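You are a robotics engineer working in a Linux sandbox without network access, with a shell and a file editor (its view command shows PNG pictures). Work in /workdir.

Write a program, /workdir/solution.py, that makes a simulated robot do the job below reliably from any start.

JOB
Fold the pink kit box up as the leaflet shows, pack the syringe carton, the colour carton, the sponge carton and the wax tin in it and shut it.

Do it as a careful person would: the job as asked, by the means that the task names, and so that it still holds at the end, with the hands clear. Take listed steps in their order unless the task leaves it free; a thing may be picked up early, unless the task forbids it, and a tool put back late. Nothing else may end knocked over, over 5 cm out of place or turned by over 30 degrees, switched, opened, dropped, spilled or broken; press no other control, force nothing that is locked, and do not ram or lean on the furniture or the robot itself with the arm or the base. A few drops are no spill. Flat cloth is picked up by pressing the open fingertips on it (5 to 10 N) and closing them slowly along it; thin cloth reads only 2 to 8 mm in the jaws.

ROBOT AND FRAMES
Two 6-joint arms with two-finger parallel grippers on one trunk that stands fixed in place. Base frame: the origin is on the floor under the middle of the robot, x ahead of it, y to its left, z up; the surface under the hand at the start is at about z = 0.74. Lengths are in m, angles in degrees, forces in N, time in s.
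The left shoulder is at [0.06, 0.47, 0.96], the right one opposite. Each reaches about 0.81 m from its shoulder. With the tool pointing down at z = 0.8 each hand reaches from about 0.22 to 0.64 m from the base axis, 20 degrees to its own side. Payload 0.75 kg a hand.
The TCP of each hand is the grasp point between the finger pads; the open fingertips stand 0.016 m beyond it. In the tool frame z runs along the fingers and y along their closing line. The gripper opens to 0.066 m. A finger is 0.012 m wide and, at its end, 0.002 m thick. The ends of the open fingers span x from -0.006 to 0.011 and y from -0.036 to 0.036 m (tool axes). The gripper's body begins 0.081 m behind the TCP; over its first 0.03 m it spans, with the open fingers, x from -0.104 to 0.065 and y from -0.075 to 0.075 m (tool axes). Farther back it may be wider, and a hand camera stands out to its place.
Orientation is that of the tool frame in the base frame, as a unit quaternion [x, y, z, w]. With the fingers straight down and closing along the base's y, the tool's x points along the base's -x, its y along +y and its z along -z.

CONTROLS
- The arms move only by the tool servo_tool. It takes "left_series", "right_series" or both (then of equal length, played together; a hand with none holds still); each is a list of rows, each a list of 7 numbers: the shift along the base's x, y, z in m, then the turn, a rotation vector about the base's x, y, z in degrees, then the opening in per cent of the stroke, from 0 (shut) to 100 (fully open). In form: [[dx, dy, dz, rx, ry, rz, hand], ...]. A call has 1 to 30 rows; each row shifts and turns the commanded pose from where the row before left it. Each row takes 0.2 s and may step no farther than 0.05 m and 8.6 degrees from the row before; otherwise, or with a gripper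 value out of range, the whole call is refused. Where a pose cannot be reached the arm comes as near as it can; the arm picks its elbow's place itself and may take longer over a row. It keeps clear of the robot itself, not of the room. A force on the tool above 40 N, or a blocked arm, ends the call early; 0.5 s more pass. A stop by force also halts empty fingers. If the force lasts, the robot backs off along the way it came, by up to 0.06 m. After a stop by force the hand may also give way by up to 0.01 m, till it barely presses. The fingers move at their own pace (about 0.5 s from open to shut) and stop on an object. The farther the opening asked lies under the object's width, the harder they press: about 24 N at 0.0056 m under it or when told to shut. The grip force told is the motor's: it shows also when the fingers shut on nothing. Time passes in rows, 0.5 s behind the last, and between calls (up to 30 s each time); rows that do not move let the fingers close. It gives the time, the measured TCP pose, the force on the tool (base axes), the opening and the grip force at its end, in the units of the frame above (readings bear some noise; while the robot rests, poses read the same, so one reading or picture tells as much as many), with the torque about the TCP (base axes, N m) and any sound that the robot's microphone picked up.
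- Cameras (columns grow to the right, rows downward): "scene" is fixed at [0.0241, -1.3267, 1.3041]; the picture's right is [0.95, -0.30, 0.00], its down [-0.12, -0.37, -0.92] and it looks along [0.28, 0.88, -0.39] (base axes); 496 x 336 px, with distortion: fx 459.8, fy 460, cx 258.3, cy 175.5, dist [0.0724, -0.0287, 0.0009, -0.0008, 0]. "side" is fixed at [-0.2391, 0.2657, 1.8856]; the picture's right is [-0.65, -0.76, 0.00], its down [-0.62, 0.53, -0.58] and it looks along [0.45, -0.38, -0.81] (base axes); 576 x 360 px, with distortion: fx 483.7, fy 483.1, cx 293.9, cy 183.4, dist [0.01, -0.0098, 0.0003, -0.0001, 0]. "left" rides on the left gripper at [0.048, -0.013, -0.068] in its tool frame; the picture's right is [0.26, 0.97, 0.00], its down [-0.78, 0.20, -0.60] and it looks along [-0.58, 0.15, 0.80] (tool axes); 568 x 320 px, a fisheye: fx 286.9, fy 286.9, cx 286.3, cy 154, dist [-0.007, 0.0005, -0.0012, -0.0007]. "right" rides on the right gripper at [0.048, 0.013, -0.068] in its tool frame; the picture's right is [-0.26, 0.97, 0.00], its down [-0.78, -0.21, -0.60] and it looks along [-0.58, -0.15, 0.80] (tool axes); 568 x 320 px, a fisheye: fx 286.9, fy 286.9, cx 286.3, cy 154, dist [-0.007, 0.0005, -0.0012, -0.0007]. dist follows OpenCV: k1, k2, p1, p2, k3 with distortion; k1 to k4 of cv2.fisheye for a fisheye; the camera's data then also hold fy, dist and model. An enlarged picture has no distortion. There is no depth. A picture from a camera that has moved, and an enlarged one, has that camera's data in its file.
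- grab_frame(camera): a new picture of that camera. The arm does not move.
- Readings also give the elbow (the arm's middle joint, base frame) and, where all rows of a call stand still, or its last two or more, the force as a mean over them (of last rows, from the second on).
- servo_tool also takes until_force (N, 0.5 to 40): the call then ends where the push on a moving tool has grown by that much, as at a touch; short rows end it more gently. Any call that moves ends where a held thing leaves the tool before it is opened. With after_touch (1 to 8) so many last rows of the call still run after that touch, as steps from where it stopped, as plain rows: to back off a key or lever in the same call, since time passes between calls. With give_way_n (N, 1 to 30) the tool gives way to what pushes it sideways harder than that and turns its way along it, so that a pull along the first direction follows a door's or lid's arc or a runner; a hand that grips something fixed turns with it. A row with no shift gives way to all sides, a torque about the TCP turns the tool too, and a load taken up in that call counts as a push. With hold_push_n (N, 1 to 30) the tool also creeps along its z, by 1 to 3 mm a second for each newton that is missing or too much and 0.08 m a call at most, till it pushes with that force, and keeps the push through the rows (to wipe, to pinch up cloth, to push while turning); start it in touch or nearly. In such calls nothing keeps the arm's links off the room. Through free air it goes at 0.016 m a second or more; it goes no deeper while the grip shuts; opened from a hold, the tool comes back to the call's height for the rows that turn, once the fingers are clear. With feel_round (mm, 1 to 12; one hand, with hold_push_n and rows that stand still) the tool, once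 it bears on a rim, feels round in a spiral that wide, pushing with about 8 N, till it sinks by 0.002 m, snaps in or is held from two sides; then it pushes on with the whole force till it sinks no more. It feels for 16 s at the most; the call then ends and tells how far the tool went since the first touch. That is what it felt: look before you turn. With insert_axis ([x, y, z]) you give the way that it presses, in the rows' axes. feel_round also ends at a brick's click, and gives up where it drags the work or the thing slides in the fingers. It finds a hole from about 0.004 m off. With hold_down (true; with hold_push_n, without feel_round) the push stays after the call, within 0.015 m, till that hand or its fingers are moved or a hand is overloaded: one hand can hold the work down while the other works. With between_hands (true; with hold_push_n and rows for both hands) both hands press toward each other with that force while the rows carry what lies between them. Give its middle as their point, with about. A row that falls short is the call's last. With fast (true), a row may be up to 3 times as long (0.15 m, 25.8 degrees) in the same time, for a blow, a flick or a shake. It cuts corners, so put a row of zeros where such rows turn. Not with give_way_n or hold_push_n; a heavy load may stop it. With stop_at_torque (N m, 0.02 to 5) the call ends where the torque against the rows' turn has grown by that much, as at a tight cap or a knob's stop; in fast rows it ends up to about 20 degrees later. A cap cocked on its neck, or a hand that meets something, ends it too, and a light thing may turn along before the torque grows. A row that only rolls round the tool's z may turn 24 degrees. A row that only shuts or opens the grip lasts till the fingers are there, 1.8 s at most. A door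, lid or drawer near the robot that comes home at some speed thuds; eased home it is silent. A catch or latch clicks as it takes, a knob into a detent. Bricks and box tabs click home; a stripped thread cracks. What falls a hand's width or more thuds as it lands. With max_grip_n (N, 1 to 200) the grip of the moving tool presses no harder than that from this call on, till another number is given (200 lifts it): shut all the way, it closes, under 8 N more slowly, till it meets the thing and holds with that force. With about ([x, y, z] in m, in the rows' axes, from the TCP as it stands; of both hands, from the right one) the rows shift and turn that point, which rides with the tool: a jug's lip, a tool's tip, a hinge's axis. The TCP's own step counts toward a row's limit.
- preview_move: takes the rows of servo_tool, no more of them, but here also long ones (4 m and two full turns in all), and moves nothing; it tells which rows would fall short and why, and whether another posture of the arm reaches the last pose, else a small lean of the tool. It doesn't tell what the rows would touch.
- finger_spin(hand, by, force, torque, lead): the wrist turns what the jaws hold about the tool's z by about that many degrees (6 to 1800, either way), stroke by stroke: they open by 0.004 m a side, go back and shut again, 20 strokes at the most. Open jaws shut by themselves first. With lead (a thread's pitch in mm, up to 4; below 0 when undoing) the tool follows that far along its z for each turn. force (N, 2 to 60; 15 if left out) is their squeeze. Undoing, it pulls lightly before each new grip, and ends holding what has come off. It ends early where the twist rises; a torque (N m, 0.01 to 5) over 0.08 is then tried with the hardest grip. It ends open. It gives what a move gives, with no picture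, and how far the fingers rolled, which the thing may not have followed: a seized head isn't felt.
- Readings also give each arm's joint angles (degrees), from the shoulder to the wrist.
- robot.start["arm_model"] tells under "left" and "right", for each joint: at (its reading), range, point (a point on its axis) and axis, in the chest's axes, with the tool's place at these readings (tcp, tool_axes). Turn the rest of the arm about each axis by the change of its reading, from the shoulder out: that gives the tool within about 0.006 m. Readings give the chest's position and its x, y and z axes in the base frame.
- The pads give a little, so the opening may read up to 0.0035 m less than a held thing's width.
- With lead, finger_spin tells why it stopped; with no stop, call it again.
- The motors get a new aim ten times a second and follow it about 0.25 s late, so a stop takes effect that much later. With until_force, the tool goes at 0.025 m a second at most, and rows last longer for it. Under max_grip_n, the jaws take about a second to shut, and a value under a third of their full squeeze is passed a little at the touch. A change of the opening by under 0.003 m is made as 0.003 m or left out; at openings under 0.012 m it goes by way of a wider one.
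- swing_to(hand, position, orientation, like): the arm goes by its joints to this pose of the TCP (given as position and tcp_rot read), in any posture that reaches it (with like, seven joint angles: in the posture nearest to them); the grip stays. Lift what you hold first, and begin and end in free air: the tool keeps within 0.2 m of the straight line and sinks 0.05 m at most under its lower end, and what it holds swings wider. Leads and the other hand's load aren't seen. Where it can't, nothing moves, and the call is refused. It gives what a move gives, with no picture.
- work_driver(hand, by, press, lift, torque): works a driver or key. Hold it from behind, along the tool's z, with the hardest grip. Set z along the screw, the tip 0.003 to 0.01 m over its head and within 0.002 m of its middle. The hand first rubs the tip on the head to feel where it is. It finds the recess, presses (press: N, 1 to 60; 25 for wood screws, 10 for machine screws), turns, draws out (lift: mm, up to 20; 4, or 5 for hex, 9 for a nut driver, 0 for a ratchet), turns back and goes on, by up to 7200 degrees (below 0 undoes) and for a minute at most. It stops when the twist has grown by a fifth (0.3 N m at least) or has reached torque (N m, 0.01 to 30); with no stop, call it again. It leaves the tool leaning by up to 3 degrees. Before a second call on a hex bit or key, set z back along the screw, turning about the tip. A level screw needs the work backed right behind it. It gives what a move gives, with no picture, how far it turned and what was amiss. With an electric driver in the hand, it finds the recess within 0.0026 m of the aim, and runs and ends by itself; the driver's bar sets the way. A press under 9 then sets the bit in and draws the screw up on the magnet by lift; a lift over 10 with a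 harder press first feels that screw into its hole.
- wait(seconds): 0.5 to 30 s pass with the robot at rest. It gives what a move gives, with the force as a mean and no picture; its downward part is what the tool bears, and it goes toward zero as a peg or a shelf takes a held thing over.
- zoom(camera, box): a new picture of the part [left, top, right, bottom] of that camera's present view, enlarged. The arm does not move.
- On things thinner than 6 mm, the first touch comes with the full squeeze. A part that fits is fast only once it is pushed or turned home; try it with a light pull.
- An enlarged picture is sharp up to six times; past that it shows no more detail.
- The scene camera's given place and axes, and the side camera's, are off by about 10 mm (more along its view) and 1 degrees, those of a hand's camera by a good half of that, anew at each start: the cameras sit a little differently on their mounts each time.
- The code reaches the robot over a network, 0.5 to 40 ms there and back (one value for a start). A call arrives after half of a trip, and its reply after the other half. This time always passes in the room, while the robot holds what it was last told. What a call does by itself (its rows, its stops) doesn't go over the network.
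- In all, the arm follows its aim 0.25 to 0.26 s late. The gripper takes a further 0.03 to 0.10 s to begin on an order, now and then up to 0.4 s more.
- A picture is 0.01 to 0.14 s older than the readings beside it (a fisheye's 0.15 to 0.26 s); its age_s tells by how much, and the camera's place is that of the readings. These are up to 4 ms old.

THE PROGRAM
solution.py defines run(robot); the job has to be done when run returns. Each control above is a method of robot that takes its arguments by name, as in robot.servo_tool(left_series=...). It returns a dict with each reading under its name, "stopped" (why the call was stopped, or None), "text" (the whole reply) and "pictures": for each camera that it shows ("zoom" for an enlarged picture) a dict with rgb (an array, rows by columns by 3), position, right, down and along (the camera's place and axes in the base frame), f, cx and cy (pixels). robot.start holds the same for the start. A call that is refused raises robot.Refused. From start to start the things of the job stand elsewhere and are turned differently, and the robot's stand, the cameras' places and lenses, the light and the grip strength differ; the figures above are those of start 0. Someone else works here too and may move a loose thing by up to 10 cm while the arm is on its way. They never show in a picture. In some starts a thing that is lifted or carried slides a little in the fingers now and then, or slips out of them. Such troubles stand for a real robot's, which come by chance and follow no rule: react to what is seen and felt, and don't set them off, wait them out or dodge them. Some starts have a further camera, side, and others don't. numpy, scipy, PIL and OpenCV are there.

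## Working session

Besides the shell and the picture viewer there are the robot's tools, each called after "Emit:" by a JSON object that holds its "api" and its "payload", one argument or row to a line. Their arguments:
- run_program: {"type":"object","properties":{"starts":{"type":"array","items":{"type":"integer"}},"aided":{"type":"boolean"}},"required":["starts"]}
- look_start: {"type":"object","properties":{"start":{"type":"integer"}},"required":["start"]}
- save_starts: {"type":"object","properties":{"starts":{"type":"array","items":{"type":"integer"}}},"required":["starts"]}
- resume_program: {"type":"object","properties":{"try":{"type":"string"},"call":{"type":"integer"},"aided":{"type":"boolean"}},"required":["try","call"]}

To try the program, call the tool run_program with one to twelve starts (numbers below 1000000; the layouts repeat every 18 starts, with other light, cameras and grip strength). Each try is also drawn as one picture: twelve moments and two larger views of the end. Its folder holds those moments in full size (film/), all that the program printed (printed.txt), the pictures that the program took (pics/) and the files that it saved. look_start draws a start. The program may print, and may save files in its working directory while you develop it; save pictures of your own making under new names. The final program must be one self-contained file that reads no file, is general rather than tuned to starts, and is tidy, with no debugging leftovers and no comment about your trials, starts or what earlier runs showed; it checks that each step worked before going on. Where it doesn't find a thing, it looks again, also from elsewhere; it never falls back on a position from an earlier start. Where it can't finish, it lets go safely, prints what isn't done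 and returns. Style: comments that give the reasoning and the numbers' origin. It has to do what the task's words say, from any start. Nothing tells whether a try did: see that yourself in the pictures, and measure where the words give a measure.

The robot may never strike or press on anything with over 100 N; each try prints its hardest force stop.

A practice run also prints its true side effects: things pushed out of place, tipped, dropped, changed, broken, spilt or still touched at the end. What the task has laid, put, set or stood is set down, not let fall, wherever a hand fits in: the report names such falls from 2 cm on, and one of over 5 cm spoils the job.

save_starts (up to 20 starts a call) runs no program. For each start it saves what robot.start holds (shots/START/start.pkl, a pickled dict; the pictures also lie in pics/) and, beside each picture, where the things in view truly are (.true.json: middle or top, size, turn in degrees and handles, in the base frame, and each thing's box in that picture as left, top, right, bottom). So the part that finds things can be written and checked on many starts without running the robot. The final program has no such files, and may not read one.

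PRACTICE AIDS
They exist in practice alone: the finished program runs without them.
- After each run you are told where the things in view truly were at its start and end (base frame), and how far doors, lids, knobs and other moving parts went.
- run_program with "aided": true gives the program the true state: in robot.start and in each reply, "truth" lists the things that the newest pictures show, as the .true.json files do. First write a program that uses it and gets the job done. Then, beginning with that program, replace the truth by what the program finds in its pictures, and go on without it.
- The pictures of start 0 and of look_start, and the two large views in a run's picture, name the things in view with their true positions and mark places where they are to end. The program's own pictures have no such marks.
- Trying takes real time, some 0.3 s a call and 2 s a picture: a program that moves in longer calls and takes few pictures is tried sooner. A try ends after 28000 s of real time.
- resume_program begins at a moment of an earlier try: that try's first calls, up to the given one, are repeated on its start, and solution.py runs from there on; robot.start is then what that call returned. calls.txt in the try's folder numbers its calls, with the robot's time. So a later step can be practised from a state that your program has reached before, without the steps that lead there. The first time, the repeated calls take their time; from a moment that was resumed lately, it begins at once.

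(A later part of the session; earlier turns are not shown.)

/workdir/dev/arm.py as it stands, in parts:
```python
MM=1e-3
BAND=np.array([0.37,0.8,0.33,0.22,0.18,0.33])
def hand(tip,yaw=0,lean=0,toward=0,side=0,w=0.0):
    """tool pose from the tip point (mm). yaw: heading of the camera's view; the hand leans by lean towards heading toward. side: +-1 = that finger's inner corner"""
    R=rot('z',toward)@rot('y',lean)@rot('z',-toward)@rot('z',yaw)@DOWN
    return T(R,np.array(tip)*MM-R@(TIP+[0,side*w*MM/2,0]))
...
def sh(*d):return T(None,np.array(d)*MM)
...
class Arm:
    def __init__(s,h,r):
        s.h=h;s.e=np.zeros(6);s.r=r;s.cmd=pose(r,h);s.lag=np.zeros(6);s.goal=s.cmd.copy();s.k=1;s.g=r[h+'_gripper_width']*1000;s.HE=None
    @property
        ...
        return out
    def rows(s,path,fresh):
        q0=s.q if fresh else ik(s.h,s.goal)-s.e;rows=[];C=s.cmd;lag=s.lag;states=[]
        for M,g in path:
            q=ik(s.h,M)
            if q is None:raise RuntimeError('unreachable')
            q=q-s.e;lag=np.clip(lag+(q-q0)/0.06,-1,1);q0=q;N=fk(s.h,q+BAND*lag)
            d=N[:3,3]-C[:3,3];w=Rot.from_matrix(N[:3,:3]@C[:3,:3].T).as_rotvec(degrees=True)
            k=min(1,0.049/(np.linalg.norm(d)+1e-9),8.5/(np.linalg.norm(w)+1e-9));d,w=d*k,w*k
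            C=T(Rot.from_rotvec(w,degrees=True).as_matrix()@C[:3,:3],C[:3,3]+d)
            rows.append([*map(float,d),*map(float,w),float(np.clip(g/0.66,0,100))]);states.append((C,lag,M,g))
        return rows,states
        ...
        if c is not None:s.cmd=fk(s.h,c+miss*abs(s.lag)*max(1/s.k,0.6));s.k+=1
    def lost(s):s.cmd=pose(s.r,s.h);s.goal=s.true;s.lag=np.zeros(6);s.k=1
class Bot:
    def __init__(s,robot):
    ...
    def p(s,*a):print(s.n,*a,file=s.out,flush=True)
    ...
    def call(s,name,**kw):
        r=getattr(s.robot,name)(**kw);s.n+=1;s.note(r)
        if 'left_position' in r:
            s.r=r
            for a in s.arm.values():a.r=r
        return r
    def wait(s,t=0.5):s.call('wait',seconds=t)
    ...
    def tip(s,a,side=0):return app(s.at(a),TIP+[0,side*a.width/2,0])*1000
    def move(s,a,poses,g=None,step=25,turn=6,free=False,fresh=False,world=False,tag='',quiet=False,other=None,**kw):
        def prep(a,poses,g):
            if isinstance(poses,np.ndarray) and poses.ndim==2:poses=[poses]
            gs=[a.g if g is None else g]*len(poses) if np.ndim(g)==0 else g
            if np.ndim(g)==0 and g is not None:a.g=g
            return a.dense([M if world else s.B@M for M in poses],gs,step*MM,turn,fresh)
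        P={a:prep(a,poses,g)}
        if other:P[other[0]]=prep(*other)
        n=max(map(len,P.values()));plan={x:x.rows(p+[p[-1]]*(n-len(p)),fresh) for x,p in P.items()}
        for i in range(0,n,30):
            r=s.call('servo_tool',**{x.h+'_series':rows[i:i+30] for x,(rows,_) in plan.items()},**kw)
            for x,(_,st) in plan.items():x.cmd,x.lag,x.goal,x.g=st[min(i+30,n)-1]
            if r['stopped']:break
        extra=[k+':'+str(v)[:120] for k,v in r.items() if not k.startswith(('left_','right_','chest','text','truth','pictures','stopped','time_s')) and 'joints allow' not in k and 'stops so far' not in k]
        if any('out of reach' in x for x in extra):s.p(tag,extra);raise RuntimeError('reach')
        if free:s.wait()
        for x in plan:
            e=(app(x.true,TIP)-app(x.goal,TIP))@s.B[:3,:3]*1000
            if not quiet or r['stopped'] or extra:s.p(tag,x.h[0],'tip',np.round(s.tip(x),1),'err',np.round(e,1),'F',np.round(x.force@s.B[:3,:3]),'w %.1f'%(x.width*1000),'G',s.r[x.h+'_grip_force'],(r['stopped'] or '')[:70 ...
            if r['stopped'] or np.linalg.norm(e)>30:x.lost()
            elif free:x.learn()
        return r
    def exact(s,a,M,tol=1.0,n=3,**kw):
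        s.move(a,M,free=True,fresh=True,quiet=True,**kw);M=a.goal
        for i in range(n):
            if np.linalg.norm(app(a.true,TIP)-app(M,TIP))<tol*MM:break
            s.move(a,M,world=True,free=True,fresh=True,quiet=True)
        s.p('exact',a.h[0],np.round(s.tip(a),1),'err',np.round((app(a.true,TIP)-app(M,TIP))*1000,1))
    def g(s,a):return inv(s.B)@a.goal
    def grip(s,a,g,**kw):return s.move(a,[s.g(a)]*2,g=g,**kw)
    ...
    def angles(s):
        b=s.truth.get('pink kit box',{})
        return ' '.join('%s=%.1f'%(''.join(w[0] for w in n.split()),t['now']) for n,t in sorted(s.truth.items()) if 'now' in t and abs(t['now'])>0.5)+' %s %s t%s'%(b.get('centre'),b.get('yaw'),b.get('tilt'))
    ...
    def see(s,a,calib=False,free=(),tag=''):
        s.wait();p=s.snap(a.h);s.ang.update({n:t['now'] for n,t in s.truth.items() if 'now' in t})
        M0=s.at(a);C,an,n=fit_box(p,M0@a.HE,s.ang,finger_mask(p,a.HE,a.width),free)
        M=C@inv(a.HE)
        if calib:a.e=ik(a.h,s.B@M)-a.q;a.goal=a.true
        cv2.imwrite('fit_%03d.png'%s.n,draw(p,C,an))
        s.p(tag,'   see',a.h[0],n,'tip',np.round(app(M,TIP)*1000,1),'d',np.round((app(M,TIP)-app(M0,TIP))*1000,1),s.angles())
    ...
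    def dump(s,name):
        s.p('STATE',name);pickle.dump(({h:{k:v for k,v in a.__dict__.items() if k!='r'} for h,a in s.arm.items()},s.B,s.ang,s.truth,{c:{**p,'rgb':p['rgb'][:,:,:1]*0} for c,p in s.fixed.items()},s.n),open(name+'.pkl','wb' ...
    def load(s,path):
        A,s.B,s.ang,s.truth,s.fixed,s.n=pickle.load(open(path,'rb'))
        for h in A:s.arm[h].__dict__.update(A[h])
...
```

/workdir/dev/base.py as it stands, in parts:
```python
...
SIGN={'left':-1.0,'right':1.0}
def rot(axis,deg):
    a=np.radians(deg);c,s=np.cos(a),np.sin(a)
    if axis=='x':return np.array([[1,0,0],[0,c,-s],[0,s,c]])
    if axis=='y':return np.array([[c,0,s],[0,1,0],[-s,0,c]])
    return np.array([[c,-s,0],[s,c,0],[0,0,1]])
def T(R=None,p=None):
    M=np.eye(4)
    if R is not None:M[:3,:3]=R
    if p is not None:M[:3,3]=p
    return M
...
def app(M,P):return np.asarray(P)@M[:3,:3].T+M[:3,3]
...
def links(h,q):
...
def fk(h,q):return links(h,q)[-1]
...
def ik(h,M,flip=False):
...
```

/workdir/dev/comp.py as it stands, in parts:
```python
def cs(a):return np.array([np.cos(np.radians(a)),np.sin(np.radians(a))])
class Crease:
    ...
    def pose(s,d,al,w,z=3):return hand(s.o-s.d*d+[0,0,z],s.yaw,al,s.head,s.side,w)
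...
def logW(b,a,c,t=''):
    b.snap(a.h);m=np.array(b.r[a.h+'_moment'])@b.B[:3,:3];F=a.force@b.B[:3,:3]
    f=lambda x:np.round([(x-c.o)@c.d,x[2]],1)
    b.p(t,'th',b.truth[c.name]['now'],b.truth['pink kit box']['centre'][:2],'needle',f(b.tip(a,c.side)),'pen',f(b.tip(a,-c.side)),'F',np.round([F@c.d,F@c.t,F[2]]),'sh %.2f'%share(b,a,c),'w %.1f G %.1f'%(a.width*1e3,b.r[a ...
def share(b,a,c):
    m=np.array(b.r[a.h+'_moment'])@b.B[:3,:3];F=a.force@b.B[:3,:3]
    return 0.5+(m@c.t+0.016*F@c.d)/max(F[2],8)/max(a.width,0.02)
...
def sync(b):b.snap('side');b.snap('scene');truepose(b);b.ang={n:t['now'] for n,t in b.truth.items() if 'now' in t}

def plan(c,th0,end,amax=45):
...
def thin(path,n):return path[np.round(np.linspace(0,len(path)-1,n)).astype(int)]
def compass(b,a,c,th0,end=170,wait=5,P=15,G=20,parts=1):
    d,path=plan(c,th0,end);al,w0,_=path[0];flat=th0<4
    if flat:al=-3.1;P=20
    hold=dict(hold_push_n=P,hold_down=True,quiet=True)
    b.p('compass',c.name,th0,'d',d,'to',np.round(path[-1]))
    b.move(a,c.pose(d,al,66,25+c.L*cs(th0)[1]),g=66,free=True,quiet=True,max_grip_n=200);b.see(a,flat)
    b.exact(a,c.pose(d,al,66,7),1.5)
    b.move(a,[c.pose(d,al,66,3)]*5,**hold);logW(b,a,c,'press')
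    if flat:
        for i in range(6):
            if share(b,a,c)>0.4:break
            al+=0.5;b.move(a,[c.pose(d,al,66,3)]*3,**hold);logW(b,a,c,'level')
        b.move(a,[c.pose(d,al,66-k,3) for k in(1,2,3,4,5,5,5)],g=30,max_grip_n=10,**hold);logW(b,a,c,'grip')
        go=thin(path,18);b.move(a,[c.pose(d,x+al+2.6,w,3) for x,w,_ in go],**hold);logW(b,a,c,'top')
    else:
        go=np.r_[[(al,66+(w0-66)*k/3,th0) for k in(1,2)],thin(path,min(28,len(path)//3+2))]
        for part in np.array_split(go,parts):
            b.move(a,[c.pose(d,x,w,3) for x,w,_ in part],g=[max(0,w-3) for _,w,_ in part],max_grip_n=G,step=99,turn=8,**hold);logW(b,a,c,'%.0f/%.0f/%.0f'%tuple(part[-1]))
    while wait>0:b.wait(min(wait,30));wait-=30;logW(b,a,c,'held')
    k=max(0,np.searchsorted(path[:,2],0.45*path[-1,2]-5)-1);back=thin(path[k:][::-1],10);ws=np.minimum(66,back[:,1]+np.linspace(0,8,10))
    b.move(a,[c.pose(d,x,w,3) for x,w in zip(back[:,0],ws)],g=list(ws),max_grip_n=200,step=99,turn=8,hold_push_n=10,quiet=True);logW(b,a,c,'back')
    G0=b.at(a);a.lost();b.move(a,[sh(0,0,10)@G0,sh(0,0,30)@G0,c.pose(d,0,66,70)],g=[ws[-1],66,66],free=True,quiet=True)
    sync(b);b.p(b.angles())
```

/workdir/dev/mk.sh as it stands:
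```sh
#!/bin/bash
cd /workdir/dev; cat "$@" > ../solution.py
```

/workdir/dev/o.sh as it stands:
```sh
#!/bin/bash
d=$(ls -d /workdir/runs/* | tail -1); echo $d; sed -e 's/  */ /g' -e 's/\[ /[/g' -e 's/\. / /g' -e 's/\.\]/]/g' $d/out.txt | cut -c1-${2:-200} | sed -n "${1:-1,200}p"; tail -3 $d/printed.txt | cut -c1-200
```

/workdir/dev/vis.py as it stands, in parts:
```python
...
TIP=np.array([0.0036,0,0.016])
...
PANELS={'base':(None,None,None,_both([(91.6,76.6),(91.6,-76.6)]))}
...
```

Emit:
{"api": "resume_program", "payload": {
  "try": "022_start4",
  "call": 13,
  "aided": true
}}

```text
start 4: the program ran to its end; ended at 353 s after 188 calls; force stops 0; side effects: none; picture: runs/027_start4/film.png
truly, at the start (base frame, m): pink kit box middle [0.4, -0.085, 0.741], turned 175.0 degrees; syringe carton middle [0.437, 0.173, 0.749], turned -162.0 degrees; pink kit box inside top [0.4, -0.087, 0.743], turned 175.0 degrees; colour carton middle [0.324, 0.275, 0.749], turned -94.0 degrees; sponge carton middle [0.541, 0.097, 0.749], turned -90.0 degrees; wax tin middle [0.625, 0.196, 0.749], turned 97.0 degrees; pink kit box right side middle [0.285, -0.075, 0.741], turned to 0.0 degrees (shut 90.0, open 0.0); pink kit box right back ear middle [0.277, -0.174, 0.741], turned to 0.0 degrees (shut 90.0, open 0.0); pink kit box back wall middle [0.391, -0.185, 0.741], turned to -0.0 degrees (shut 90.0, open 0.0); pink kit box front wall middle [0.409, 0.014, 0.741], turned to -0.0 degrees (shut 90.0, open 0.0); pink kit box right front ear middle [0.295, 0.027, 0.741], turned to -0.0 degrees (shut 90.0, open 0.0); pink kit box wall top middle [0.412, 0.041, 0.741], turned to -0.0 degrees (shut 90.0, open 0.0); pink kit box left side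 middle [0.515, -0.096, 0.741], turned to 0.0 degrees (shut 90.0, open 0.0); pink kit box inner wall middle [0.414, 0.068, 0.741], turned to 0.0 degrees (shut 90.0, open 0.0); pink kit box right lid wing middle [0.278, -0.274, 0.741], turned to 0.0 degrees (shut 90.0, open 0.0); pink kit box lid middle [0.383, -0.28, 0.741], turned to 0.0 degrees (shut 90.0, open 0.0)
truly, at the end (base frame, m): pink kit box middle [0.401, -0.067, 0.742], turned 176.0 degrees; syringe carton middle [0.437, 0.173, 0.749], turned -162.0 degrees; pink kit box inside top [0.401, -0.068, 0.743], turned 176.0 degrees; colour carton middle [0.324, 0.275, 0.749], turned -94.0 degrees; sponge carton middle [0.545, 0.098, 0.749], turned -91.0 degrees; wax tin middle [0.625, 0.196, 0.749], turned 97.0 degrees; pink kit box left side middle [0.514, -0.075, 0.75], turned to 21.9 degrees (shut 90.0, open 0.0); pink kit box left back ear middle [0.506, -0.175, 0.75], turned to 0.1 degrees (shut 90.0, open 0.0); pink kit box back wall middle [0.393, -0.167, 0.742], turned to 0.0 degrees (shut 90.0, open 0.0); pink kit box left front ear middle [0.522, 0.027, 0.75], turned to 0.0 degrees (shut 90.0, open 0.0); pink kit box left lid wing middle [0.491, -0.272, 0.742], turned to 0.0 degrees (shut 90.0, open 0.0); pink kit box front wall middle [0.409, 0.033, 0.742], turned to 0.1 degrees (shut 90.0, open 0.0); pink kit box lid middle [0.386, -0.261, 0.742], turned to -0.0 degrees (shut 90.0, open 0.0); pink kit box right side middle [0.312, -0.06, 0.765], turned to 96.0 degrees (shut 90.0, open 0.0); pink kit box wall top middle [0.411, 0.06, 0.742], turned to -0.0 degrees (shut 90.0, open 0.0); pink kit box right back ear middle [0.287, -0.15, 0.767], turned to -45.2 degrees (shut 90.0, open 0.0)
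truly, parts that move: pink kit box right side turns from 90 (shut) to 0 (open) degrees: 0 at the start, 0 to 161.5 on the way, 96 at the end; pink kit box right back ear turns from 90 (shut) to 0 (open) degrees: 0 at the start, -78.9 to 0.1 on the way, -45.2 at the end; pink kit box back wall turns from 90 (shut) to 0 (open) degrees: -0 at the start, -0 to 0.1 on the way, 0 at the end; pink kit box front wall turns from 90 (shut) to 0 (open) degrees: -0 at the start, -0 to 0.1 on the way, 0.1 at the end; pink kit box right front ear turns from 90 (shut) to 0 (open) degrees: -0 at the start, -78.9 to -0 on the way, -45.1 at the end; pink kit box wall top turns from 90 (shut) to 0 (open) degrees: -0 at the start, -0 to -0 on the way, -0 at the end; pink kit box left side turns from 90 (shut) to 0 (open) degrees: 0 at the start, 0 to 21.9 on the way, 21.9 at the end; pink kit box inner wall turns from 90 (shut) to 0 (open) degrees: 0 at the start, 0 to 0 on the way, -0 at the end
```

```bash
cd /workdir/dev; ./o.sh | grep -v -e exact -e " see"
```

```text
/workdir/runs/027_start4
13 compass right side 0.0 d 14.0 to [27 58 38]
23 press th 0.0 [0.4, -0.085] needle [-13.5 3.4] pen [52.3 0.2] F [7 14 25] sh -0.04 w 65.9 G 0.1 
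25 level th 0.0 [0.4, -0.085] needle [-13.4 3.4] pen [52.4 0.3] F [5 9 15] sh -0.01 w 65.9 G 0.1 
27 level th 0.0 [0.402, -0.083] needle [-15.3 2.9] pen [50.1 0.2] F [5 8 20] sh 1.00 w 65.5 G 0.1 
29 grip th 0.1 [0.403, -0.082] needle [-15.6 3.1] pen [44.2 0.6] F [4 6 19] sh 1.03 w 59.9 G 8.1 
31 top th 38.2 [0.404, -0.081] needle [-16.3 3.6] pen [33.9 29.8] F [3 8 23] sh 0.93 w 56.6 G 8.4 
33 held th 38.3 [0.404, -0.08] needle [-16.5 3.6] pen [33.3 29.7] F [3 6 22] sh 0.85 w 56.2 G 8.9 
35 back th 17.8 [0.405, -0.08] needle [-17.1 3.3] pen [46.9 10.3] F [1 1 9] sh 1.02 w 64.4 G 0.0 
39 rs=17.8 [0.405, -0.08, 0.742] 174.0 t0
39 compass right side 17.8 d 17.5 to [44 49 80]
51 press th 17.8 [0.406, -0.078] needle [-18.6 3 ] pen [45.8 1.1] F [4 9 19] sh 1.03 w 64.4 G 0.1 
53 44/49/80 th 76.3 [0.41, -0.078] needle [-15.1 4.3] pen [16.7 36.2] F [3 9 20] sh 0.78 w 45.1 G 3.0 
55 held th 76.5 [0.41, -0.077] needle [-15 3.9] pen [16.7 36 ] F [1 4 20] sh 0.60 w 45.1 G 2.3 
57 back th 42.5 [0.411, -0.076] needle [-15.7 3.2] pen [47.7 12.1] F [1 0 10] sh 0.96 w 64.0 G 0.1 
61 rs=42.5 [0.411, -0.077, 0.742] 174.0 t0
61 compass right side 42.5 d 29.0 to [45 12 158]
71 press th 42.5 [0.413, -0.074] needle [-31.5 3.2] pen [32.5 1.3] F [5 5 18] sh 1.04 w 64.0 G 0.0 
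73 45/12/158 th 145.9 [0.413, -0.074] needle [-29.6 3.5] pen [-19 14.4] F [4 8 23] sh 0.70 w 15.2 G 16.4 
75 held th 158.8 [0.413, -0.073] needle [-29.6 3.5] pen [-22.9 10.3] F [0 4 20] sh -0.05 w 9.6 G 7.6 
77 back th 95.0 [0.416, -0.07] needle [-32.6 3.4] pen [28.2 14.2] F [-1 -3 8] sh 0.99 w 61.8 G 0.1 
81 rbe=-41.0 rfe=-40.9 rs=95.0 [0.415, -0.071, 0.742] 174.0 t0
81 compass right side 95.0 d 41.5 to [45 10 169]
95 press th 95.0 [0.416, -0.07] needle [-42 3.4] pen [18.7 25 ] F [1 7 21] sh 0.88 w 64.4 G 0.0 
97 45/10/169 th 161.2 [0.412, -0.069] needle [-37.5 3.3] pen [-28.5 12.6] F [5 9 24] sh 0.17 w 12.9 G 17.4 
99 held th 161.5 [0.413, -0.067] needle [-37.8 3.6] pen [-29 12.6] F [0 3 22] sh -0.45 w 12.6 G 16.2 
101 back th 96.7 [0.415, -0.065] needle [-40.1 3.5] pen [13.4 21.9] F [-2 -3 10] sh 0.91 w 56.6 G 0.0 
105 rbe=-45.2 rfe=-45.1 rs=96.7 [0.416, -0.066, 0.741] 175.0 t0
105 STATE r
105 compass left side 0.1 d 14.0 to [27 58 38]
119 press th 0.1 [0.416, -0.066] needle [-12.9 3.6] pen [50.4 0.3] F [-12 -9 24] sh 0.10 w 63.3 G 0.1 
121 level th 0.1 [0.417, -0.065] needle [-11.6 3.9] pen [54.3 1.7] F [-4 -4 13] sh 1.10 w 65.9 G 0.9 
123 grip th 0.7 [0.42, -0.062] needle [-7.8 3.9] pen [51.8 2.7] F [2 -1 13] sh 1.19 w 59.6 G 8.3 
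125 top th 0.0 [0.424, -0.061] needle [6.9 6 ] pen [32.9 21 ] F [-3 -2 17] sh 0.77 w 30.0 G 0.0 
127 held th 0.0 [0.424, -0.061] needle [7.4 6.1] pen [33.6 21.3] F [-5 -5 19] sh 0.79 w 30.3 G 0.0 
129 back th 0.1 [0.417, -0.064] needle [-7 4.2] pen [56.2 14.2] F [3 1 13] sh 0.84 w 64.0 G 0.1 
133 rbe=-45.2 rfe=-45.1 rs=96.3 [0.411, -0.067, 0.742] 175.0 t0
133 compass left side 0.1 d 14.0 to [27 58 38]
143 press th 0.1 [0.411, -0.067] needle [-11.3 4 ] pen [51.9 0.6] F [-17 -15 23] sh -0.08 w 63.3 G 0.1 
145 level th 0.1 [0.413, -0.065] needle [-9.8 4.1] pen [56 2.5] F [-1 -2 13] sh 1.15 w 65.9 G 0.1 
147 grip th 0.8 [0.417, -0.063] needle [-5.9 3.9] pen [51.8 3.1] F [1 -1 13] sh 1.20 w 57.7 G 8.2 
149 top th 0.3 [0.425, -0.06] needle [6.3 5.8] pen [31.7 20.2] F [-5 -2 18] sh 0.83 w 29.2 G 0.0 
151 held th 0.3 [0.425, -0.059] needle [7.2 5.7] pen [32.3 20.1] F [-6 -5 19] sh 0.75 w 28.9 G 0.2 
153 back th 0.3 [0.417, -0.062] needle [-4 4.4] pen [59.9 15 ] F [3 1 14] sh 0.85 w 64.8 G 0.1 
157 rbe=-45.2 rfe=-45.1 rs=96.2 [0.41, -0.066, 0.742] 175.0 t0
157 compass left side 0.3 d 14.0 to [27 58 38]
165 press th 0.3 [0.412, -0.065] needle [-11.3 3.8] pen [54.6 1.3] F [-6 -5 20] sh 1.04 w 65.9 G 0.1 
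167 grip th 1.4 [0.414, -0.063] needle [-5.1 3.9] pen [48.9 2.5] F [-1 -3 7] sh 0.83 w 54.0 G 5.4 
169 top th 8.3 [0.417, -0.062] needle [5.1 5.5] pen [33.5 21.5] F [-4 -3 17] sh 0.84 w 32.6 G 0.0 
171 held th 8.3 [0.421, -0.06] needle [9 5.5] pen [34.2 19.8] F [-4 -5 20] sh 0.78 w 28.9 G 0.1 
173 back th 8.3 [0.411, -0.064] needle [-3.6 4.4] pen [60.1 14.2] F [2 2 14] sh 0.86 w 64.4 G 0.1 
177 ls=8.3 rbe=-45.2 rfe=-45.1 rs=96.1 [0.405, -0.067, 0.742] 175.0 t0
177 compass left side 8.3 d 15.0 to [45 53 67]
191 press th 8.3 [0.408, -0.065] needle [-10.7 3.6] pen [55.2 3.4] F [-5 -6 17] sh 1.07 w 65.9 G 2.1 
193 45/53/67 th 21.9 [0.411, -0.062] needle [6 8.3] pen [37.3 43.9] F [-4 -4 23] sh 0.70 w 47.4 G 0.1 
195 held th 21.9 [0.411, -0.062] needle [5.8 8.3] pen [36.6 43.7] F [0 -1 21] sh 0.56 w 47.0 G 0.1 
197 back th 21.9 [0.407, -0.064] needle [-2.5 4.5] pen [60.4 20.1] F [2 1 12] sh 0.84 w 64.8 G 0.1 
201 ls=21.9 rbe=-45.2 rfe=-45.1 rs=96.0 [0.401, -0.067, 0.742] 176.0 t0
201 STATE l
```

```bash
cd /workdir/dev
cat > e20.py <<'EOF'
def main(b):
    b.load('/workdir/runs/022_start4/s1.pkl');R=b.R;rs=np.random.RandomState(1);log=[]
    for at,lean in(((70,-30),0),((-60,-30),30)):
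        b.move(R,hand((*at,40),90,lean,180 if lean==0 else 0),g=0,free=True,quiet=True);b.exact(R,hand((*at,5),90,lean,0))
        c0=ik('right',R.cmd);C=R.cmd;q=R.q
        for i in range(16):
            F=np.array([rs.uniform(-4,4),rs.uniform(-4,4),-rs.uniform(5,20)]) if i else np.array([0,0,-8.])
            if i==15:F*=0
            J=jac('right',q,TIP);N=fk('right',c0+J[:3].T@F/np.array([1.7,3.5,3,0.3,1.5,0.2]))
            d=(N[:3,3]-C[:3,3])/4;w=Rot.from_matrix(N[:3,:3]@C[:3,:3].T).as_rotvec(degrees=True)/4;C=N
            r=b.call('servo_tool',right_series=[[*map(float,d),*map(float,w),0]]*4);b.wait(0.6)
            if r['stopped']:b.p('stopped');break
            log.append((ik('right',C),R.q,R.force,np.array(b.r['right_moment'])))
            b.p(np.round(-F),np.round(R.force),np.round(b.tip(R),1))
        R.cmd=C
    pickle.dump(log,open('log.pkl','wb'))
EOF
cat >> base.py <<'EOF'
def jac(h,q,point=np.zeros(3)):
    L=links(h,q);p=app(L[-1],point);s=SIGN[h]
    ax=[s*L[0][:3,2],L[1][:3,1],L[2][:3,1],s*L[3][:3,2],L[4][:3,1],s*L[5][:3,2]]
    return np.array([np.r_[np.cross(a,p-M[:3,3]),a] for a,M in zip(ax,L)]).T
EOF
./mk.sh base.py vis.py arm.py comp.py e20.py
cat > t10.py <<'EOF'
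from base import *;import glob
np.set_printoptions(suppress=True,precision=2)
log=pickle.load(open(sorted(glob.glob('/workdir/runs/*'))[-1]+'/log.pkl','rb'))
for part in(log[:16],log[16:]):
    D=np.array([c-q for c,q,F,M in part]);Tq=np.array([-jac('right',q).T@np.r_[F,M] for c,q,F,M in part])
    for j in range(6):
        k,o=np.polyfit(D[:,j],Tq[:,j],1);print(j,'K %.2f off %.2f res %.2f rng %.1f'%(k,o,np.std(Tq[:,j]-k*D[:,j]-o),np.ptp(Tq[:,j])))
EOF
```

```text
(no output)
```

Emit:
{"api": "resume_program", "payload": {
  "try": "022_start4",
  "call": 13
}}

```text
start 4: the program ran to its end; ended at 116 s after 84 calls; force stops 0; side effects: none; picture: runs/028_start4/film.png
truly, at the start (base frame, m): pink kit box middle [0.4, -0.085, 0.741], turned 175.0 degrees; syringe carton middle [0.437, 0.173, 0.749], turned -162.0 degrees; pink kit box inside top [0.4, -0.087, 0.743], turned 175.0 degrees; colour carton middle [0.324, 0.275, 0.749], turned -94.0 degrees; sponge carton middle [0.541, 0.097, 0.749], turned -90.0 degrees; wax tin middle [0.625, 0.196, 0.749], turned 97.0 degrees; pink kit box right side middle [0.285, -0.075, 0.741], turned to 0.0 degrees (shut 90.0, open 0.0); pink kit box right back ear middle [0.277, -0.174, 0.741], turned to 0.0 degrees (shut 90.0, open 0.0); pink kit box back wall middle [0.391, -0.185, 0.741], turned to -0.0 degrees (shut 90.0, open 0.0); pink kit box front wall middle [0.409, 0.014, 0.741], turned to -0.0 degrees (shut 90.0, open 0.0); pink kit box right front ear middle [0.295, 0.027, 0.741], turned to -0.0 degrees (shut 90.0, open 0.0); pink kit box wall top middle [0.412, 0.041, 0.741], turned to -0.0 degrees (shut 90.0, open 0.0); pink kit box left side middle [0.515, -0.096, 0.741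], turned to 0.0 degrees (shut 90.0, open 0.0); pink kit box inner wall middle [0.414, 0.068, 0.741], turned to 0.0 degrees (shut 90.0, open 0.0); pink kit box right lid wing middle [0.278, -0.274, 0.741], turned to 0.0 degrees (shut 90.0, open 0.0); pink kit box lid middle [0.383, -0.28, 0.741], turned to 0.0 degrees (shut 90.0, open 0.0)
truly, at the end (base frame, m): pink kit box middle [0.396, -0.093, 0.742], turned 175.0 degrees; syringe carton middle [0.437, 0.173, 0.749], turned -162.0 degrees; pink kit box inside top [0.396, -0.094, 0.743], turned 175.0 degrees; colour carton middle [0.324, 0.275, 0.749], turned -94.0 degrees; sponge carton middle [0.541, 0.097, 0.749], turned -90.0 degrees; wax tin middle [0.625, 0.196, 0.749], turned 97.0 degrees; pink kit box right side middle [0.281, -0.082, 0.742], turned to 0.0 degrees (shut 90.0, open 0.0); pink kit box back wall middle [0.387, -0.193, 0.742], turned to -0.0 degrees (shut 90.0, open 0.0); pink kit box right back ear middle [0.272, -0.182, 0.742], turned to 0.0 degrees (shut 90.0, open 0.0); pink kit box front wall middle [0.405, 0.007, 0.742], turned to 0.0 degrees (shut 90.0, open 0.0); pink kit box right front ear middle [0.29, 0.02, 0.742], turned to 0.0 degrees (shut 90.0, open 0.0); pink kit box wall top middle [0.407, 0.034, 0.742], turned to -0.0 degrees (shut 90.0, open 0.0); pink kit box left side middle [0.511, -0.103, 0.742], turned to 0.0 degrees (shut 90.0, open 0.0); pink kit box inner wall middle [0.41, 0.06, 0.742], turned to -0.0 degrees (shut 90.0, open 0.0); pink kit box lid middle [0.378, -0.287, 0.741], turned to 0.0 degrees (shut 90.0, open 0.0); pink kit box left back ear middle [0.501, -0.202, 0.742], turned to 0.0 degrees (shut 90.0, open 0.0)
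truly, parts that move: pink kit box right side turns from 90 (shut) to 0 (open) degrees: 0 at the start, 0 to 0 on the way, 0 at the end; pink kit box right back ear turns from 90 (shut) to 0 (open) degrees: 0 at the start, 0 to 0 on the way, 0 at the end; pink kit box back wall turns from 90 (shut) to 0 (open) degrees: -0 at the start, -0 to -0 on the way, -0 at the end; pink kit box front wall turns from 90 (shut) to 0 (open) degrees: -0 at the start, -0 to -0 on the way, 0 at the end; pink kit box right front ear turns from 90 (shut) to 0 (open) degrees: -0 at the start, -0 to -0 on the way, 0 at the end; pink kit box wall top turns from 90 (shut) to 0 (open) degrees: -0 at the start, -0 to -0 on the way, -0 at the end; pink kit box left side turns from 90 (shut) to 0 (open) degrees: 0 at the start, 0 to 0 on the way, 0 at the end; pink kit box inner wall turns from 90 (shut) to 0 (open) degrees: 0 at the start, 0 to 0 on the way, -0 at the end
```

```bash
cd /workdir/dev; ./o.sh; python3 t10.py
```

```text
/workdir/runs/028_start4
23 exact r [68.6 -30.2 3.4] err [-1.4 -0.1 -1.6]
25 [-0 -0 8] [1 3 5] [67.2 -33.4 1.8]
27 [1 -2 5] [-2 -2 0] [65.5 -32.2 2.1]
29 [2 3 6] [1 4 5] [66.7 -34.1 1.7]
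31 [3 1 11] [5 3 9] [66.6 -34.1 1.8]
33 [-0 1 15] [-0 2 11] [66.6 -34.3 1.8]
35 [2 -3 5] [-1 -1 -1] [57.9 -24 3.9]
37 [-1 1 13] [-2 2 9] [65.8 -35.4 1.9]
39 [3 2 17] [2 2 12] [64.9 -36.2 1.7]
41 [-4 1 15] [-4 2 14] [67.2 -37.6 1.9]
43 [-3 -3 6] [-0 -1 -0] [69.1 -32.3 3.6]
45 [4 3 18] [4 3 15] [66.1 -36.2 1.8]
47 [3 1 19] [3 2 16] [66 -36.2 1.7]
49 [-0 -2 10] [-1 -2 2] [65.3 -35.9 2 ]
51 [-1 -3 5] [0 0 -1] [69 -31.9 4.5]
53 [-2 -4 16] [1 1 12] [67.2 -31.9 2 ]
55 [0 -0 0] [-1 -1 -1] [69.4 -33.7 6.4]
65 exact r [-59.2 -29 4.2] err [0.9 0.9 -0.8]
67 [-0 -0 8] [3 3 12] [-59.3 -30.2 2.4]
69 [0 -3 9] [1 -3 11] [-59.6 -30.1 2.6]
71 [2 3 5] [4 5 11] [-59.6 -32.3 2.3]
73 [-1 2 9] [-1 6 15] [-59.4 -32.7 2.1]
75 [0 4 14] [1 7 21] [-59.2 -33.1 2.2]
77 [3 -1 15] [5 0 22] [-59.5 -32.9 2.3]
79 [3 1 15] [6 3 23] [-59.5 -33 2.2]
81 [1 4 13] [0 6 19] [-59.5 -33.7 2.2]
83 [-1 -0 19] [-0 4 27] [-59.4 -33.7 2 ]
85 [-1 -3 7] [-1 -5 8] [-60.4 -31.5 2.5]
87 [3 -2 11] [3 -2 13] [-60.6 -31.3 2.3]
89 [3 -3 10] [3 -5 16] [-60.8 -31.1 2.4]
91 [-2 -2 18] [-0 3 24] [-60.3 -31 2.1]
93 [-1 -2 10] [1 -0 12] [-60.4 -31 2.4]
95 [2 -3 11] [5 -1 14] [-60.7 -30.8 2.5]
97 [-0 -0 0] [-1 -0 0] [-62.5 -30.9 3.2]
0 K 1.28 off -0.18 res 0.27 rng 2.5
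1 K 3.33 off -0.54 res 1.24 rng 9.8
2 K 3.78 off 1.98 res 1.24 rng 6.6
3 K 0.65 off 0.01 res 0.14 rng 1.0
4 K 0.93 off -0.30 res 0.35 rng 1.7
5 K 0.15 off -0.01 res 0.04 rng 0.2
0 K 1.65 off -0.13 res 0.35 rng 4.3
1 K 4.66 off -3.39 res 0.94 rng 12.5
2 K 3.76 off 2.62 res 0.82 rng 6.5
3 K 0.89 off -0.26 res 0.16 rng 2.8
4 K 1.37 off -0.27 res 0.18 rng 2.0
5 K 0.06 off -0.01 res 0.04 rng 0.1
```

```bash
cd /workdir/dev; python3 - <<'EOF'
s=open('arm.py').read()
s=s.replace("BAND=np.array(","STIFF=np.array([1.6,4.0,3.6,0.75,1.2,0.2])\nBAND=np.array(")
s=s.replace("s.g=r[h+'_gripper_width']*1000;s.HE=None","s.g=r[h+'_gripper_width']*1000;s.HE=None;s.F=np.zeros(3);s.side=0")
s=s.replace("def rows(s,path,fresh):","def rows(s,path,fresh,F=None):")
s=s.replace("        for M,g in path:\n            q=ik(s.h,M)","        for i,(M,g) in enumerate(path):\n            f=s.F if F is None else s.F+(F-s.F)*(i+1)/len(path);q=ik(s.h,M)")
s=s.replace("N=fk(s.h,q+BAND*lag)","N=fk(s.h,q+BAND*lag+jac(s.h,q,TIP+[0,s.side*min(g+3,66)/2000,0])[:3].T@f/STIFF)")
s=s.replace("states.append((C,lag,M,g))","states.append((C,lag,M,g,f))")
s=s.replace("s.lag=np.zeros(6);s.k=1\nclass","s.lag=np.zeros(6);s.k=1;s.F=np.zeros(3)\nclass")
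s=s.replace("other=None,**kw):","other=None,push=None,**kw):")
s=s.replace("x.rows(p+[p[-1]]*(n-len(p)),fresh)","x.rows(p+[p[-1]]*(n-len(p)),fresh,s.B[:3,:3]@np.array(push,float) if push is not None and x is a else None)")
s=s.replace("x.cmd,x.lag,x.goal,x.g=st","x.cmd,x.lag,x.goal,x.g,x.F=st")
open('arm.py','w').write(s)
s=open('comp.py').read()
s=s[:s.index('def compass')]+'''
def compass(b,a,c,th0,end=170,wait=5,P=16,G=20,parts=1):
    d,path=plan(c,th0,end);al,w0,_=path[0];flat=th0<4;Q=dict(quiet=True);a.side=c.side
    if flat:al=-3.0;P=22
    F=np.array([0,0,-P])-c.d*3
    b.p('compass',c.name,th0,'d',d,'to',np.round(path[-1]))
    b.move(a,c.pose(d,al,66,25+c.L*cs(th0)[1]),g=66,free=True,quiet=True,max_grip_n=200);b.see(a,flat)
    b.exact(a,c.pose(d,al,66,7),1.5)
    b.move(a,[c.pose(d,al,66,z) for z in(5,3,3,3,3)],push=[0,0,-12],**Q)
    z=b.tip(a,c.side)[2];z=min(z,b.tip(a,-c.side)[2]+3);logW(b,a,c,'touch')
    b.move(a,[c.pose(d,al,66,z)]*3,push=[0,0,-P],**Q);logW(b,a,c,'press')
    if flat:
        for sg,n in((-1,5),(1,6)):
            for i in range(n):
                if (share(b,a,c)-0.7)*sg>0:break
                al+=0.5*sg;b.move(a,[c.pose(d,al,66,z)]*2,**Q);logW(b,a,c,'level')
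        z=b.tip(a,c.side)[2]
        b.move(a,[c.pose(d,al,66-k,z) for k in(1,2,3,4,5,5,5)],g=30,max_grip_n=10,push=F,**Q);logW(b,a,c,'grip')
        a.g=30;go=thin(path,18);b.move(a,[c.pose(d,x+al+2.6,w,z) for x,w,_ in go],**Q);logW(b,a,c,'top')
    else:
        go=np.r_[[(al,66+(w0-66)*k/3,th0) for k in(1,2)],thin(path,min(28,len(path)//3+2))]
        for part in np.array_split(go,parts):
            b.move(a,[c.pose(d,x,w,z) for x,w,_ in part],g=[max(0,w-3) for _,w,_ in part],max_grip_n=G,step=99,turn=8,push=F,**Q);logW(b,a,c,'%.0f/%.0f/%.0f'%tuple(part[-1]))
    while wait>0:b.wait(min(wait,30));wait-=30;logW(b,a,c,'held')
    k=max(0,np.searchsorted(path[:,2],0.5*path[-1,2]-5)-1);back=thin(path[k:][::-1],10);ws=np.minimum(66,back[:,1]+np.linspace(0,8,10))
    b.move(a,[c.pose(d,x,w,z) for x,w in zip(back[:,0],ws)],g=list(ws),max_grip_n=200,step=99,turn=8,push=[0,0,-8],**Q);logW(b,a,c,'back')
    G0=b.g(a);b.move(a,[G0,sh(0,0,4)@G0],push=[0,0,0],**Q);b.move(a,[sh(0,0,15)@G0,sh(0,0,30)@G0,c.pose(d,0,66,70)],g=[ws[-1],66,66],free=True,quiet=True)
    sync(b);b.p(b.angles())
'''
open('comp.py','w').write(s)
EOF
cat > e19.py <<'EOF'
def main(b):
    b.load('/workdir/runs/022_start4/s1.pkl');R,L=b.R,b.L
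    for n,Lp,at,yaw,end in(('left side',46.7,-30,90,146),('right side',46.7,-30,90,146),('left lid wing',39,-205,90,168),('right lid wing',39,-205,90,168),('lid flap',37.5,0,0,160)):
        c=Crease(n,Lp,at,yaw)
        for i in range(4):
            th=b.ang.get(n,0)
            if th>75:break
            compass(b,R,c,th,end,wait=5 if th<27 else 30)
        b.dump(n.replace(' ','_'))
EOF
./mk.sh base.py vis.py arm.py comp.py e19.py
```

```text
(no output)
```

Emit:
{"api": "resume_program", "payload": {
  "try": "022_start4",
  "call": 13,
  "aided": true
}}

```text
start 4: the program crashed; ended at 164 s after 109 calls; force stops 0; side effects: none; picture: runs/029_start4/film.png
truly, at the start (base frame, m): pink kit box middle [0.4, -0.085, 0.741], turned 175.0 degrees; syringe carton middle [0.437, 0.173, 0.749], turned -162.0 degrees; pink kit box inside top [0.4, -0.087, 0.743], turned 175.0 degrees; colour carton middle [0.324, 0.275, 0.749], turned -94.0 degrees; sponge carton middle [0.541, 0.097, 0.749], turned -90.0 degrees; wax tin middle [0.625, 0.196, 0.749], turned 97.0 degrees; pink kit box right side middle [0.285, -0.075, 0.741], turned to 0.0 degrees (shut 90.0, open 0.0); pink kit box right back ear middle [0.277, -0.174, 0.741], turned to 0.0 degrees (shut 90.0, open 0.0); pink kit box back wall middle [0.391, -0.185, 0.741], turned to -0.0 degrees (shut 90.0, open 0.0); pink kit box front wall middle [0.409, 0.014, 0.741], turned to -0.0 degrees (shut 90.0, open 0.0); pink kit box right front ear middle [0.295, 0.027, 0.741], turned to -0.0 degrees (shut 90.0, open 0.0); pink kit box wall top middle [0.412, 0.041, 0.741], turned to -0.0 degrees (shut 90.0, open 0.0); pink kit box left side middle [0.515, -0.096, 0.741], turned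 to 0.0 degrees (shut 90.0, open 0.0); pink kit box inner wall middle [0.414, 0.068, 0.741], turned to 0.0 degrees (shut 90.0, open 0.0); pink kit box right lid wing middle [0.278, -0.274, 0.741], turned to 0.0 degrees (shut 90.0, open 0.0); pink kit box lid middle [0.383, -0.28, 0.741], turned to 0.0 degrees (shut 90.0, open 0.0)
truly, at the end (base frame, m): pink kit box middle [0.367, -0.089, 0.742], turned 173.0 degrees; syringe carton middle [0.437, 0.173, 0.749], turned -162.0 degrees; pink kit box inside top [0.366, -0.091, 0.743], turned 173.0 degrees; colour carton middle [0.324, 0.275, 0.749], turned -94.0 degrees; sponge carton middle [0.541, 0.097, 0.749], turned -90.0 degrees; wax tin middle [0.625, 0.196, 0.749], turned 97.0 degrees; pink kit box right side middle [0.252, -0.074, 0.742], turned to 0.0 degrees (shut 90.0, open 0.0); pink kit box right back ear middle [0.24, -0.173, 0.742], turned to 0.0 degrees (shut 90.0, open 0.0); pink kit box right front ear middle [0.266, 0.027, 0.742], turned to 0.0 degrees (shut 90.0, open 0.0); pink kit box back wall middle [0.354, -0.189, 0.742], turned to -0.0 degrees (shut 90.0, open 0.0); pink kit box front wall middle [0.38, 0.01, 0.742], turned to 0.0 degrees (shut 90.0, open 0.0); pink kit box right lid wing middle [0.237, -0.272, 0.742], turned to 0.0 degrees (shut 90.0, open 0.0); pink kit box wall top middle [0.383, 0.037, 0.742], turned to -0.0 degrees (shut 90.0, open 0.0); pink kit box lid middle [0.341, -0.283, 0.741], turned to 0.0 degrees (shut 90.0, open 0.0); pink kit box left side middle [0.462, -0.102, 0.765], turned to 77.3 degrees (shut 90.0, open 0.0); pink kit box inner wall middle [0.386, 0.063, 0.742], turned to -0.0 degrees (shut 90.0, open 0.0)
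truly, parts that move: pink kit box right side turns from 90 (shut) to 0 (open) degrees: 0 at the start, 0 to 0 on the way, 0 at the end; pink kit box right back ear turns from 90 (shut) to 0 (open) degrees: 0 at the start, 0 to 0.1 on the way, 0 at the end; pink kit box back wall turns from 90 (shut) to 0 (open) degrees: -0 at the start, -0 to -0 on the way, -0 at the end; pink kit box front wall turns from 90 (shut) to 0 (open) degrees: -0 at the start, -0 to 0.1 on the way, 0 at the end; pink kit box right front ear turns from 90 (shut) to 0 (open) degrees: -0 at the start, -0 to -0 on the way, 0 at the end; pink kit box wall top turns from 90 (shut) to 0 (open) degrees: -0 at the start, -0 to -0 on the way, -0 at the end; pink kit box left side turns from 90 (shut) to 0 (open) degrees: 0 at the start, 0 to 136.4 on the way, 77.3 at the end; pink kit box inner wall turns from 90 (shut) to 0 (open) degrees: 0 at the start, 0 to 0 on the way, -0 at the end
Traceback (most recent call last):
  File "solution.py", line 329, in run
    np.set_printoptions(suppress=True);main(Bot(robot))
                                       ~~~~^^^^^^^^^^^^
  File "solution.py", line 405, in main
    compass(b,R,c,th,end,wait=5 if th<27 else 30)
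    ~~~~~~~^^^^^^^^^^^^^^^^^^^^^^^^^^^^^^^^^^^^^^
  File "solution.py", line 378, in compass
    b.move(a,[c.pose(d,al,66,z) for z in(5,3,3,3,3)],push=[0,0,-12],**Q)
    ~~~~~~^^^^^^^^^^^^^^^^^^^^^^^^^^^^^^^^^^^^^^^^^^^^^^^^^^^^^^^^^^^^^^
  File "solution.py", line 287, in move
    if any('out of reach' in x for x in extra):s.p(tag,extra);raise RuntimeError('reach')
                                                              ^^^^^^^^^^^^^^^^^^^^^^^^^^^
RuntimeError: reach
```

```bash
cd /workdir/dev; ./o.sh | grep -v -e exact -e " see" -e touch -e back -e held
```

```text
/workdir/runs/029_start4
13 compass left side 0.0 d 14.0 to [27 58 38]
25 press th 0.0 [0.4, -0.085] needle [-13.1 3.8] pen [52.7 1.1] F [3 4 18] sh 1.07 w 65.9 G 0.0 
27 level th 0.0 [0.4, -0.086] needle [-13 3.6] pen [52.4 0.6] F [-3 -1 24] sh -0.00 w 65.5 G 0.1 
29 level th 0.0 [0.4, -0.086] needle [-13.2 3.7] pen [52.7 1.2] F [4 3 18] sh 1.07 w 65.9 G 0.0 
31 grip th 0.3 [0.4, -0.086] needle [-13 3.8] pen [45.7 1.4] F [5 1 17] sh 0.92 w 58.8 G 8.2 
33 top th 1.8 [0.395, -0.087] needle [-14.1 5.3] pen [12.3 17.7] F [0 2 18] sh 0.90 w 29.2 G 0.0 
42 ls=1.8 [0.394, -0.086, 0.742] 174.0 t0
42 compass left side 1.8 d 14.5 to [27 58 40]
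52 press th 1.8 [0.394, -0.086] needle [-14.1 3.4] pen [50.9 0.4] F [-1 -2 22] sh 0.47 w 65.1 G 0.1 
54 level th 1.8 [0.394, -0.086] needle [-14.1 3.6] pen [51.8 0.9] F [3 2 17] sh 1.12 w 65.9 G 0.0 
56 grip th 2.3 [0.394, -0.086] needle [-14.6 3.9] pen [45.3 2 ] F [7 5 16] sh 1.06 w 59.9 G 8.3 
58 top th 36.1 [0.387, -0.088] needle [-14.9 5.4] pen [33.4 29.6] F [6 3 14] sh 0.91 w 54.0 G 6.9 
67 ls=14.8 [0.382, -0.086, 0.742] 173.0 t0
67 compass left side 14.8 d 16.5 to [45 50 76]
77 press th 14.8 [0.382, -0.086] needle [-16.2 3.7] pen [48.9 3 ] F [2 2 16] sh 1.04 w 65.1 G 0.1 
79 45/50/76 th 69.3 [0.374, -0.089] needle [-13.9 7.7] pen [19.5 40.8] F [5 2 16] sh 0.65 w 47.0 G 1.9 
88 ls=38.1 [0.373, -0.089, 0.742] 173.0 t0
88 compass left side 38.1 d 26.5 to [45 16 145]
102 press th 38.1 [0.373, -0.089] needle [-26.9 3.9] pen [39 2.8] F [3 2 14] sh 1.06 w 65.9 G 0.1 
104 45/16/145 th 136.3 [0.369, -0.09] needle [-21.6 11.5] pen [-13.6 19.8] F [2 0 4] sh 0.27 w 11.5 G 2.3 stopped in row 30 (r
113 lbe=-1.4 lfe=-1.3 ls=77.3 [0.367, -0.089, 0.742] 173.0 t0
113 STATE left_side
113 compass right side 0.0 d 14.0 to [27 58 38]
122 ["right hand out of reach, approached as far as the arm can:row 1 (row 1: the arm would meet the robot's body; short by 0.004 m and 0.0 degrees)"]
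    if any('out of reach' in x for x in extra):s.p(tag,extra);raise RuntimeError('reach')
                                                              ^^^^^^^^^^^^^^^^^^^^^^^^^^^
RuntimeError: reach
```

```bash
cd /workdir/dev
cat t8.py; python3 t8.py scene 12 7 10 16 2 13 11 9
```

```text
import sys;sys.path.insert(0,'/workdir/dev')
from base import *
def ortho(p,res=0.004,z=0.74):
    xs=np.arange(0.9,-0.05,-res);ys=np.arange(0.7,-0.8,-res)
    X=np.stack([*np.meshgrid(xs,ys,indexing='ij'),np.full((len(xs),len(ys)),z)],-1)
    uv=project(p,app(inv(campose(p)),X)).astype(np.float32)
    im=cv2.remap(p['rgb'],uv[...,0],uv[...,1],cv2.INTER_LINEAR)
    im=(255*(im/255.)**0.7).astype(np.uint8)
    for x in(0.2,0.4,0.6):im[int((0.9-x)/res),::4]=(255,255,0)
    im[::4,int(0.7/res)]=(255,255,0)
    return im
ims=[]
for s in map(int,sys.argv[2:]):
    p=pickle.load(open(f'/workdir/shots/{s}/start.pkl','rb'))['pictures'][sys.argv[1]]
    im=ortho(p,0.0045);cv2.putText(im,str(s),(5,20),0,0.6,(0,255,0),2);ims.append(im)
cv2.imwrite('/workdir/v/m.png',np.vstack([np.hstack(ims[i:i+4]) for i in range(0,len(ims),4)])[...,::-1])
```

View /workdir/v/m.png

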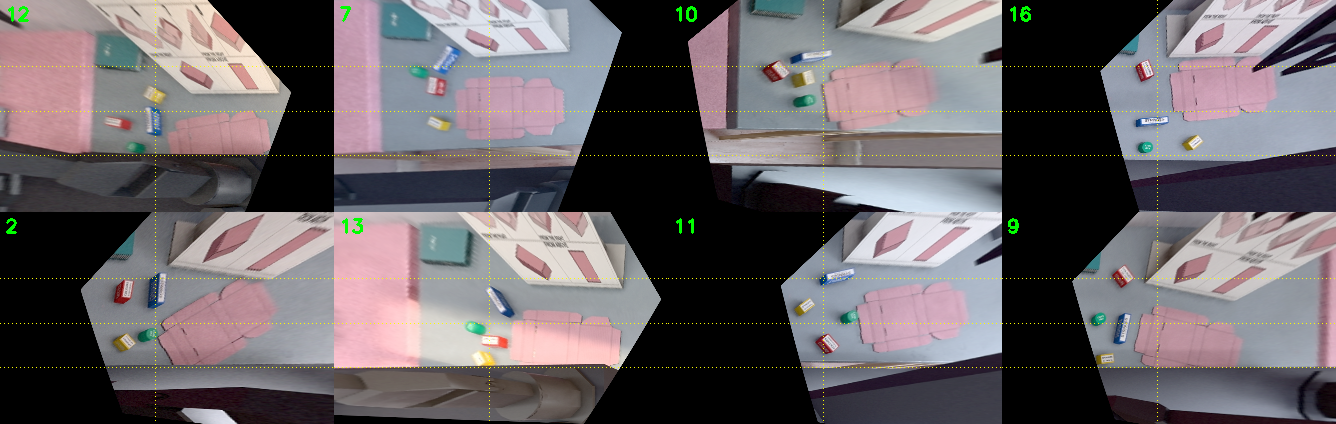

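```bash
cd /workdir/dev; python3 - <<'EOF'
s=open('comp.py').read()
s=s.replace("    if flat:al=-3.0;P=22\n    F=np.array([0,0,-P])-c.d*3","    if flat:al=-3.0;P=24\n    F=np.array([0,0,-P-(7 if path[-1,2]>110 else 0)])-c.d*3")
s=s.replace("max_grip_n=10,","max_grip_n=12,")
s=s.replace("b.truth['pink kit box']['centre'][:2],'needle'","np.round(np.array(b.truth['pink kit box']['centre'])*1000).astype(int),'needle'")
s+='''
def wallpose(name,at,s,phi,yaw):
    _,p,d,_=PANELS[name];d=np.array([*d,0.]);o=d*(d[:2]@p)+abs(np.array([-d[1],d[0],0.]))*at
    return o,d
def carry(b,a,c,x,y,yaw):
    th=b.ang[c.name];phi=max(th,85);E=c.o+c.d*c.L*cs(th)[0]+[0,0,1.5+c.L*cs(th)[1]];ax=c.d*cs(phi)[0]+[0,0,cs(phi)[1]]
    P=lambda k:hand(E+ax*k,c.yaw,phi-90,c.head)
    b.move(a,P(25),g=36,free=True,quiet=True);b.exact(a,P(-20),2,step=12)
    b.grip(a,0,max_grip_n=16,tag='carry');G=sh(0,0,1)@b.g(a);B1=T(rot('z',yaw),[x,y,0.74])
    b.B=B1;b.move(a,G,step=10,turn=3,free=True,quiet=True);b.exact(a,G,2)
    b.grip(a,30,max_grip_n=200,quiet=True);b.move(a,P(30),free=True,quiet=True);sync(b);b.p(b.angles())
def crease(b,a,c,target,top):
    end=min(top,10+(target+2)/0.632)
    for i in range(7):
        th=b.ang.get(c.name,0)
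        if th>target-4:break
        compass(b,a,c,th,end,wait=5 if th<27 else 30)
'''
open('comp.py','w').write(s)
EOF
cat > e21.py <<'EOF'
def main(b):
    b.load('/workdir/runs/029_start4/left_side.pkl');R,L=b.R,b.L
    c=Crease('left side',46.7,-30,90);crease(b,R,c,86,150)
    carry(b,R,Crease('left side',46.7,0,90),0.39,-0.105,0);b.dump('s1')
    crease(b,R,Crease('right side',46.7,-30,90),86,150);b.dump('s2')
EOF
./mk.sh base.py vis.py arm.py comp.py e21.py
```

```text
(no output)
```

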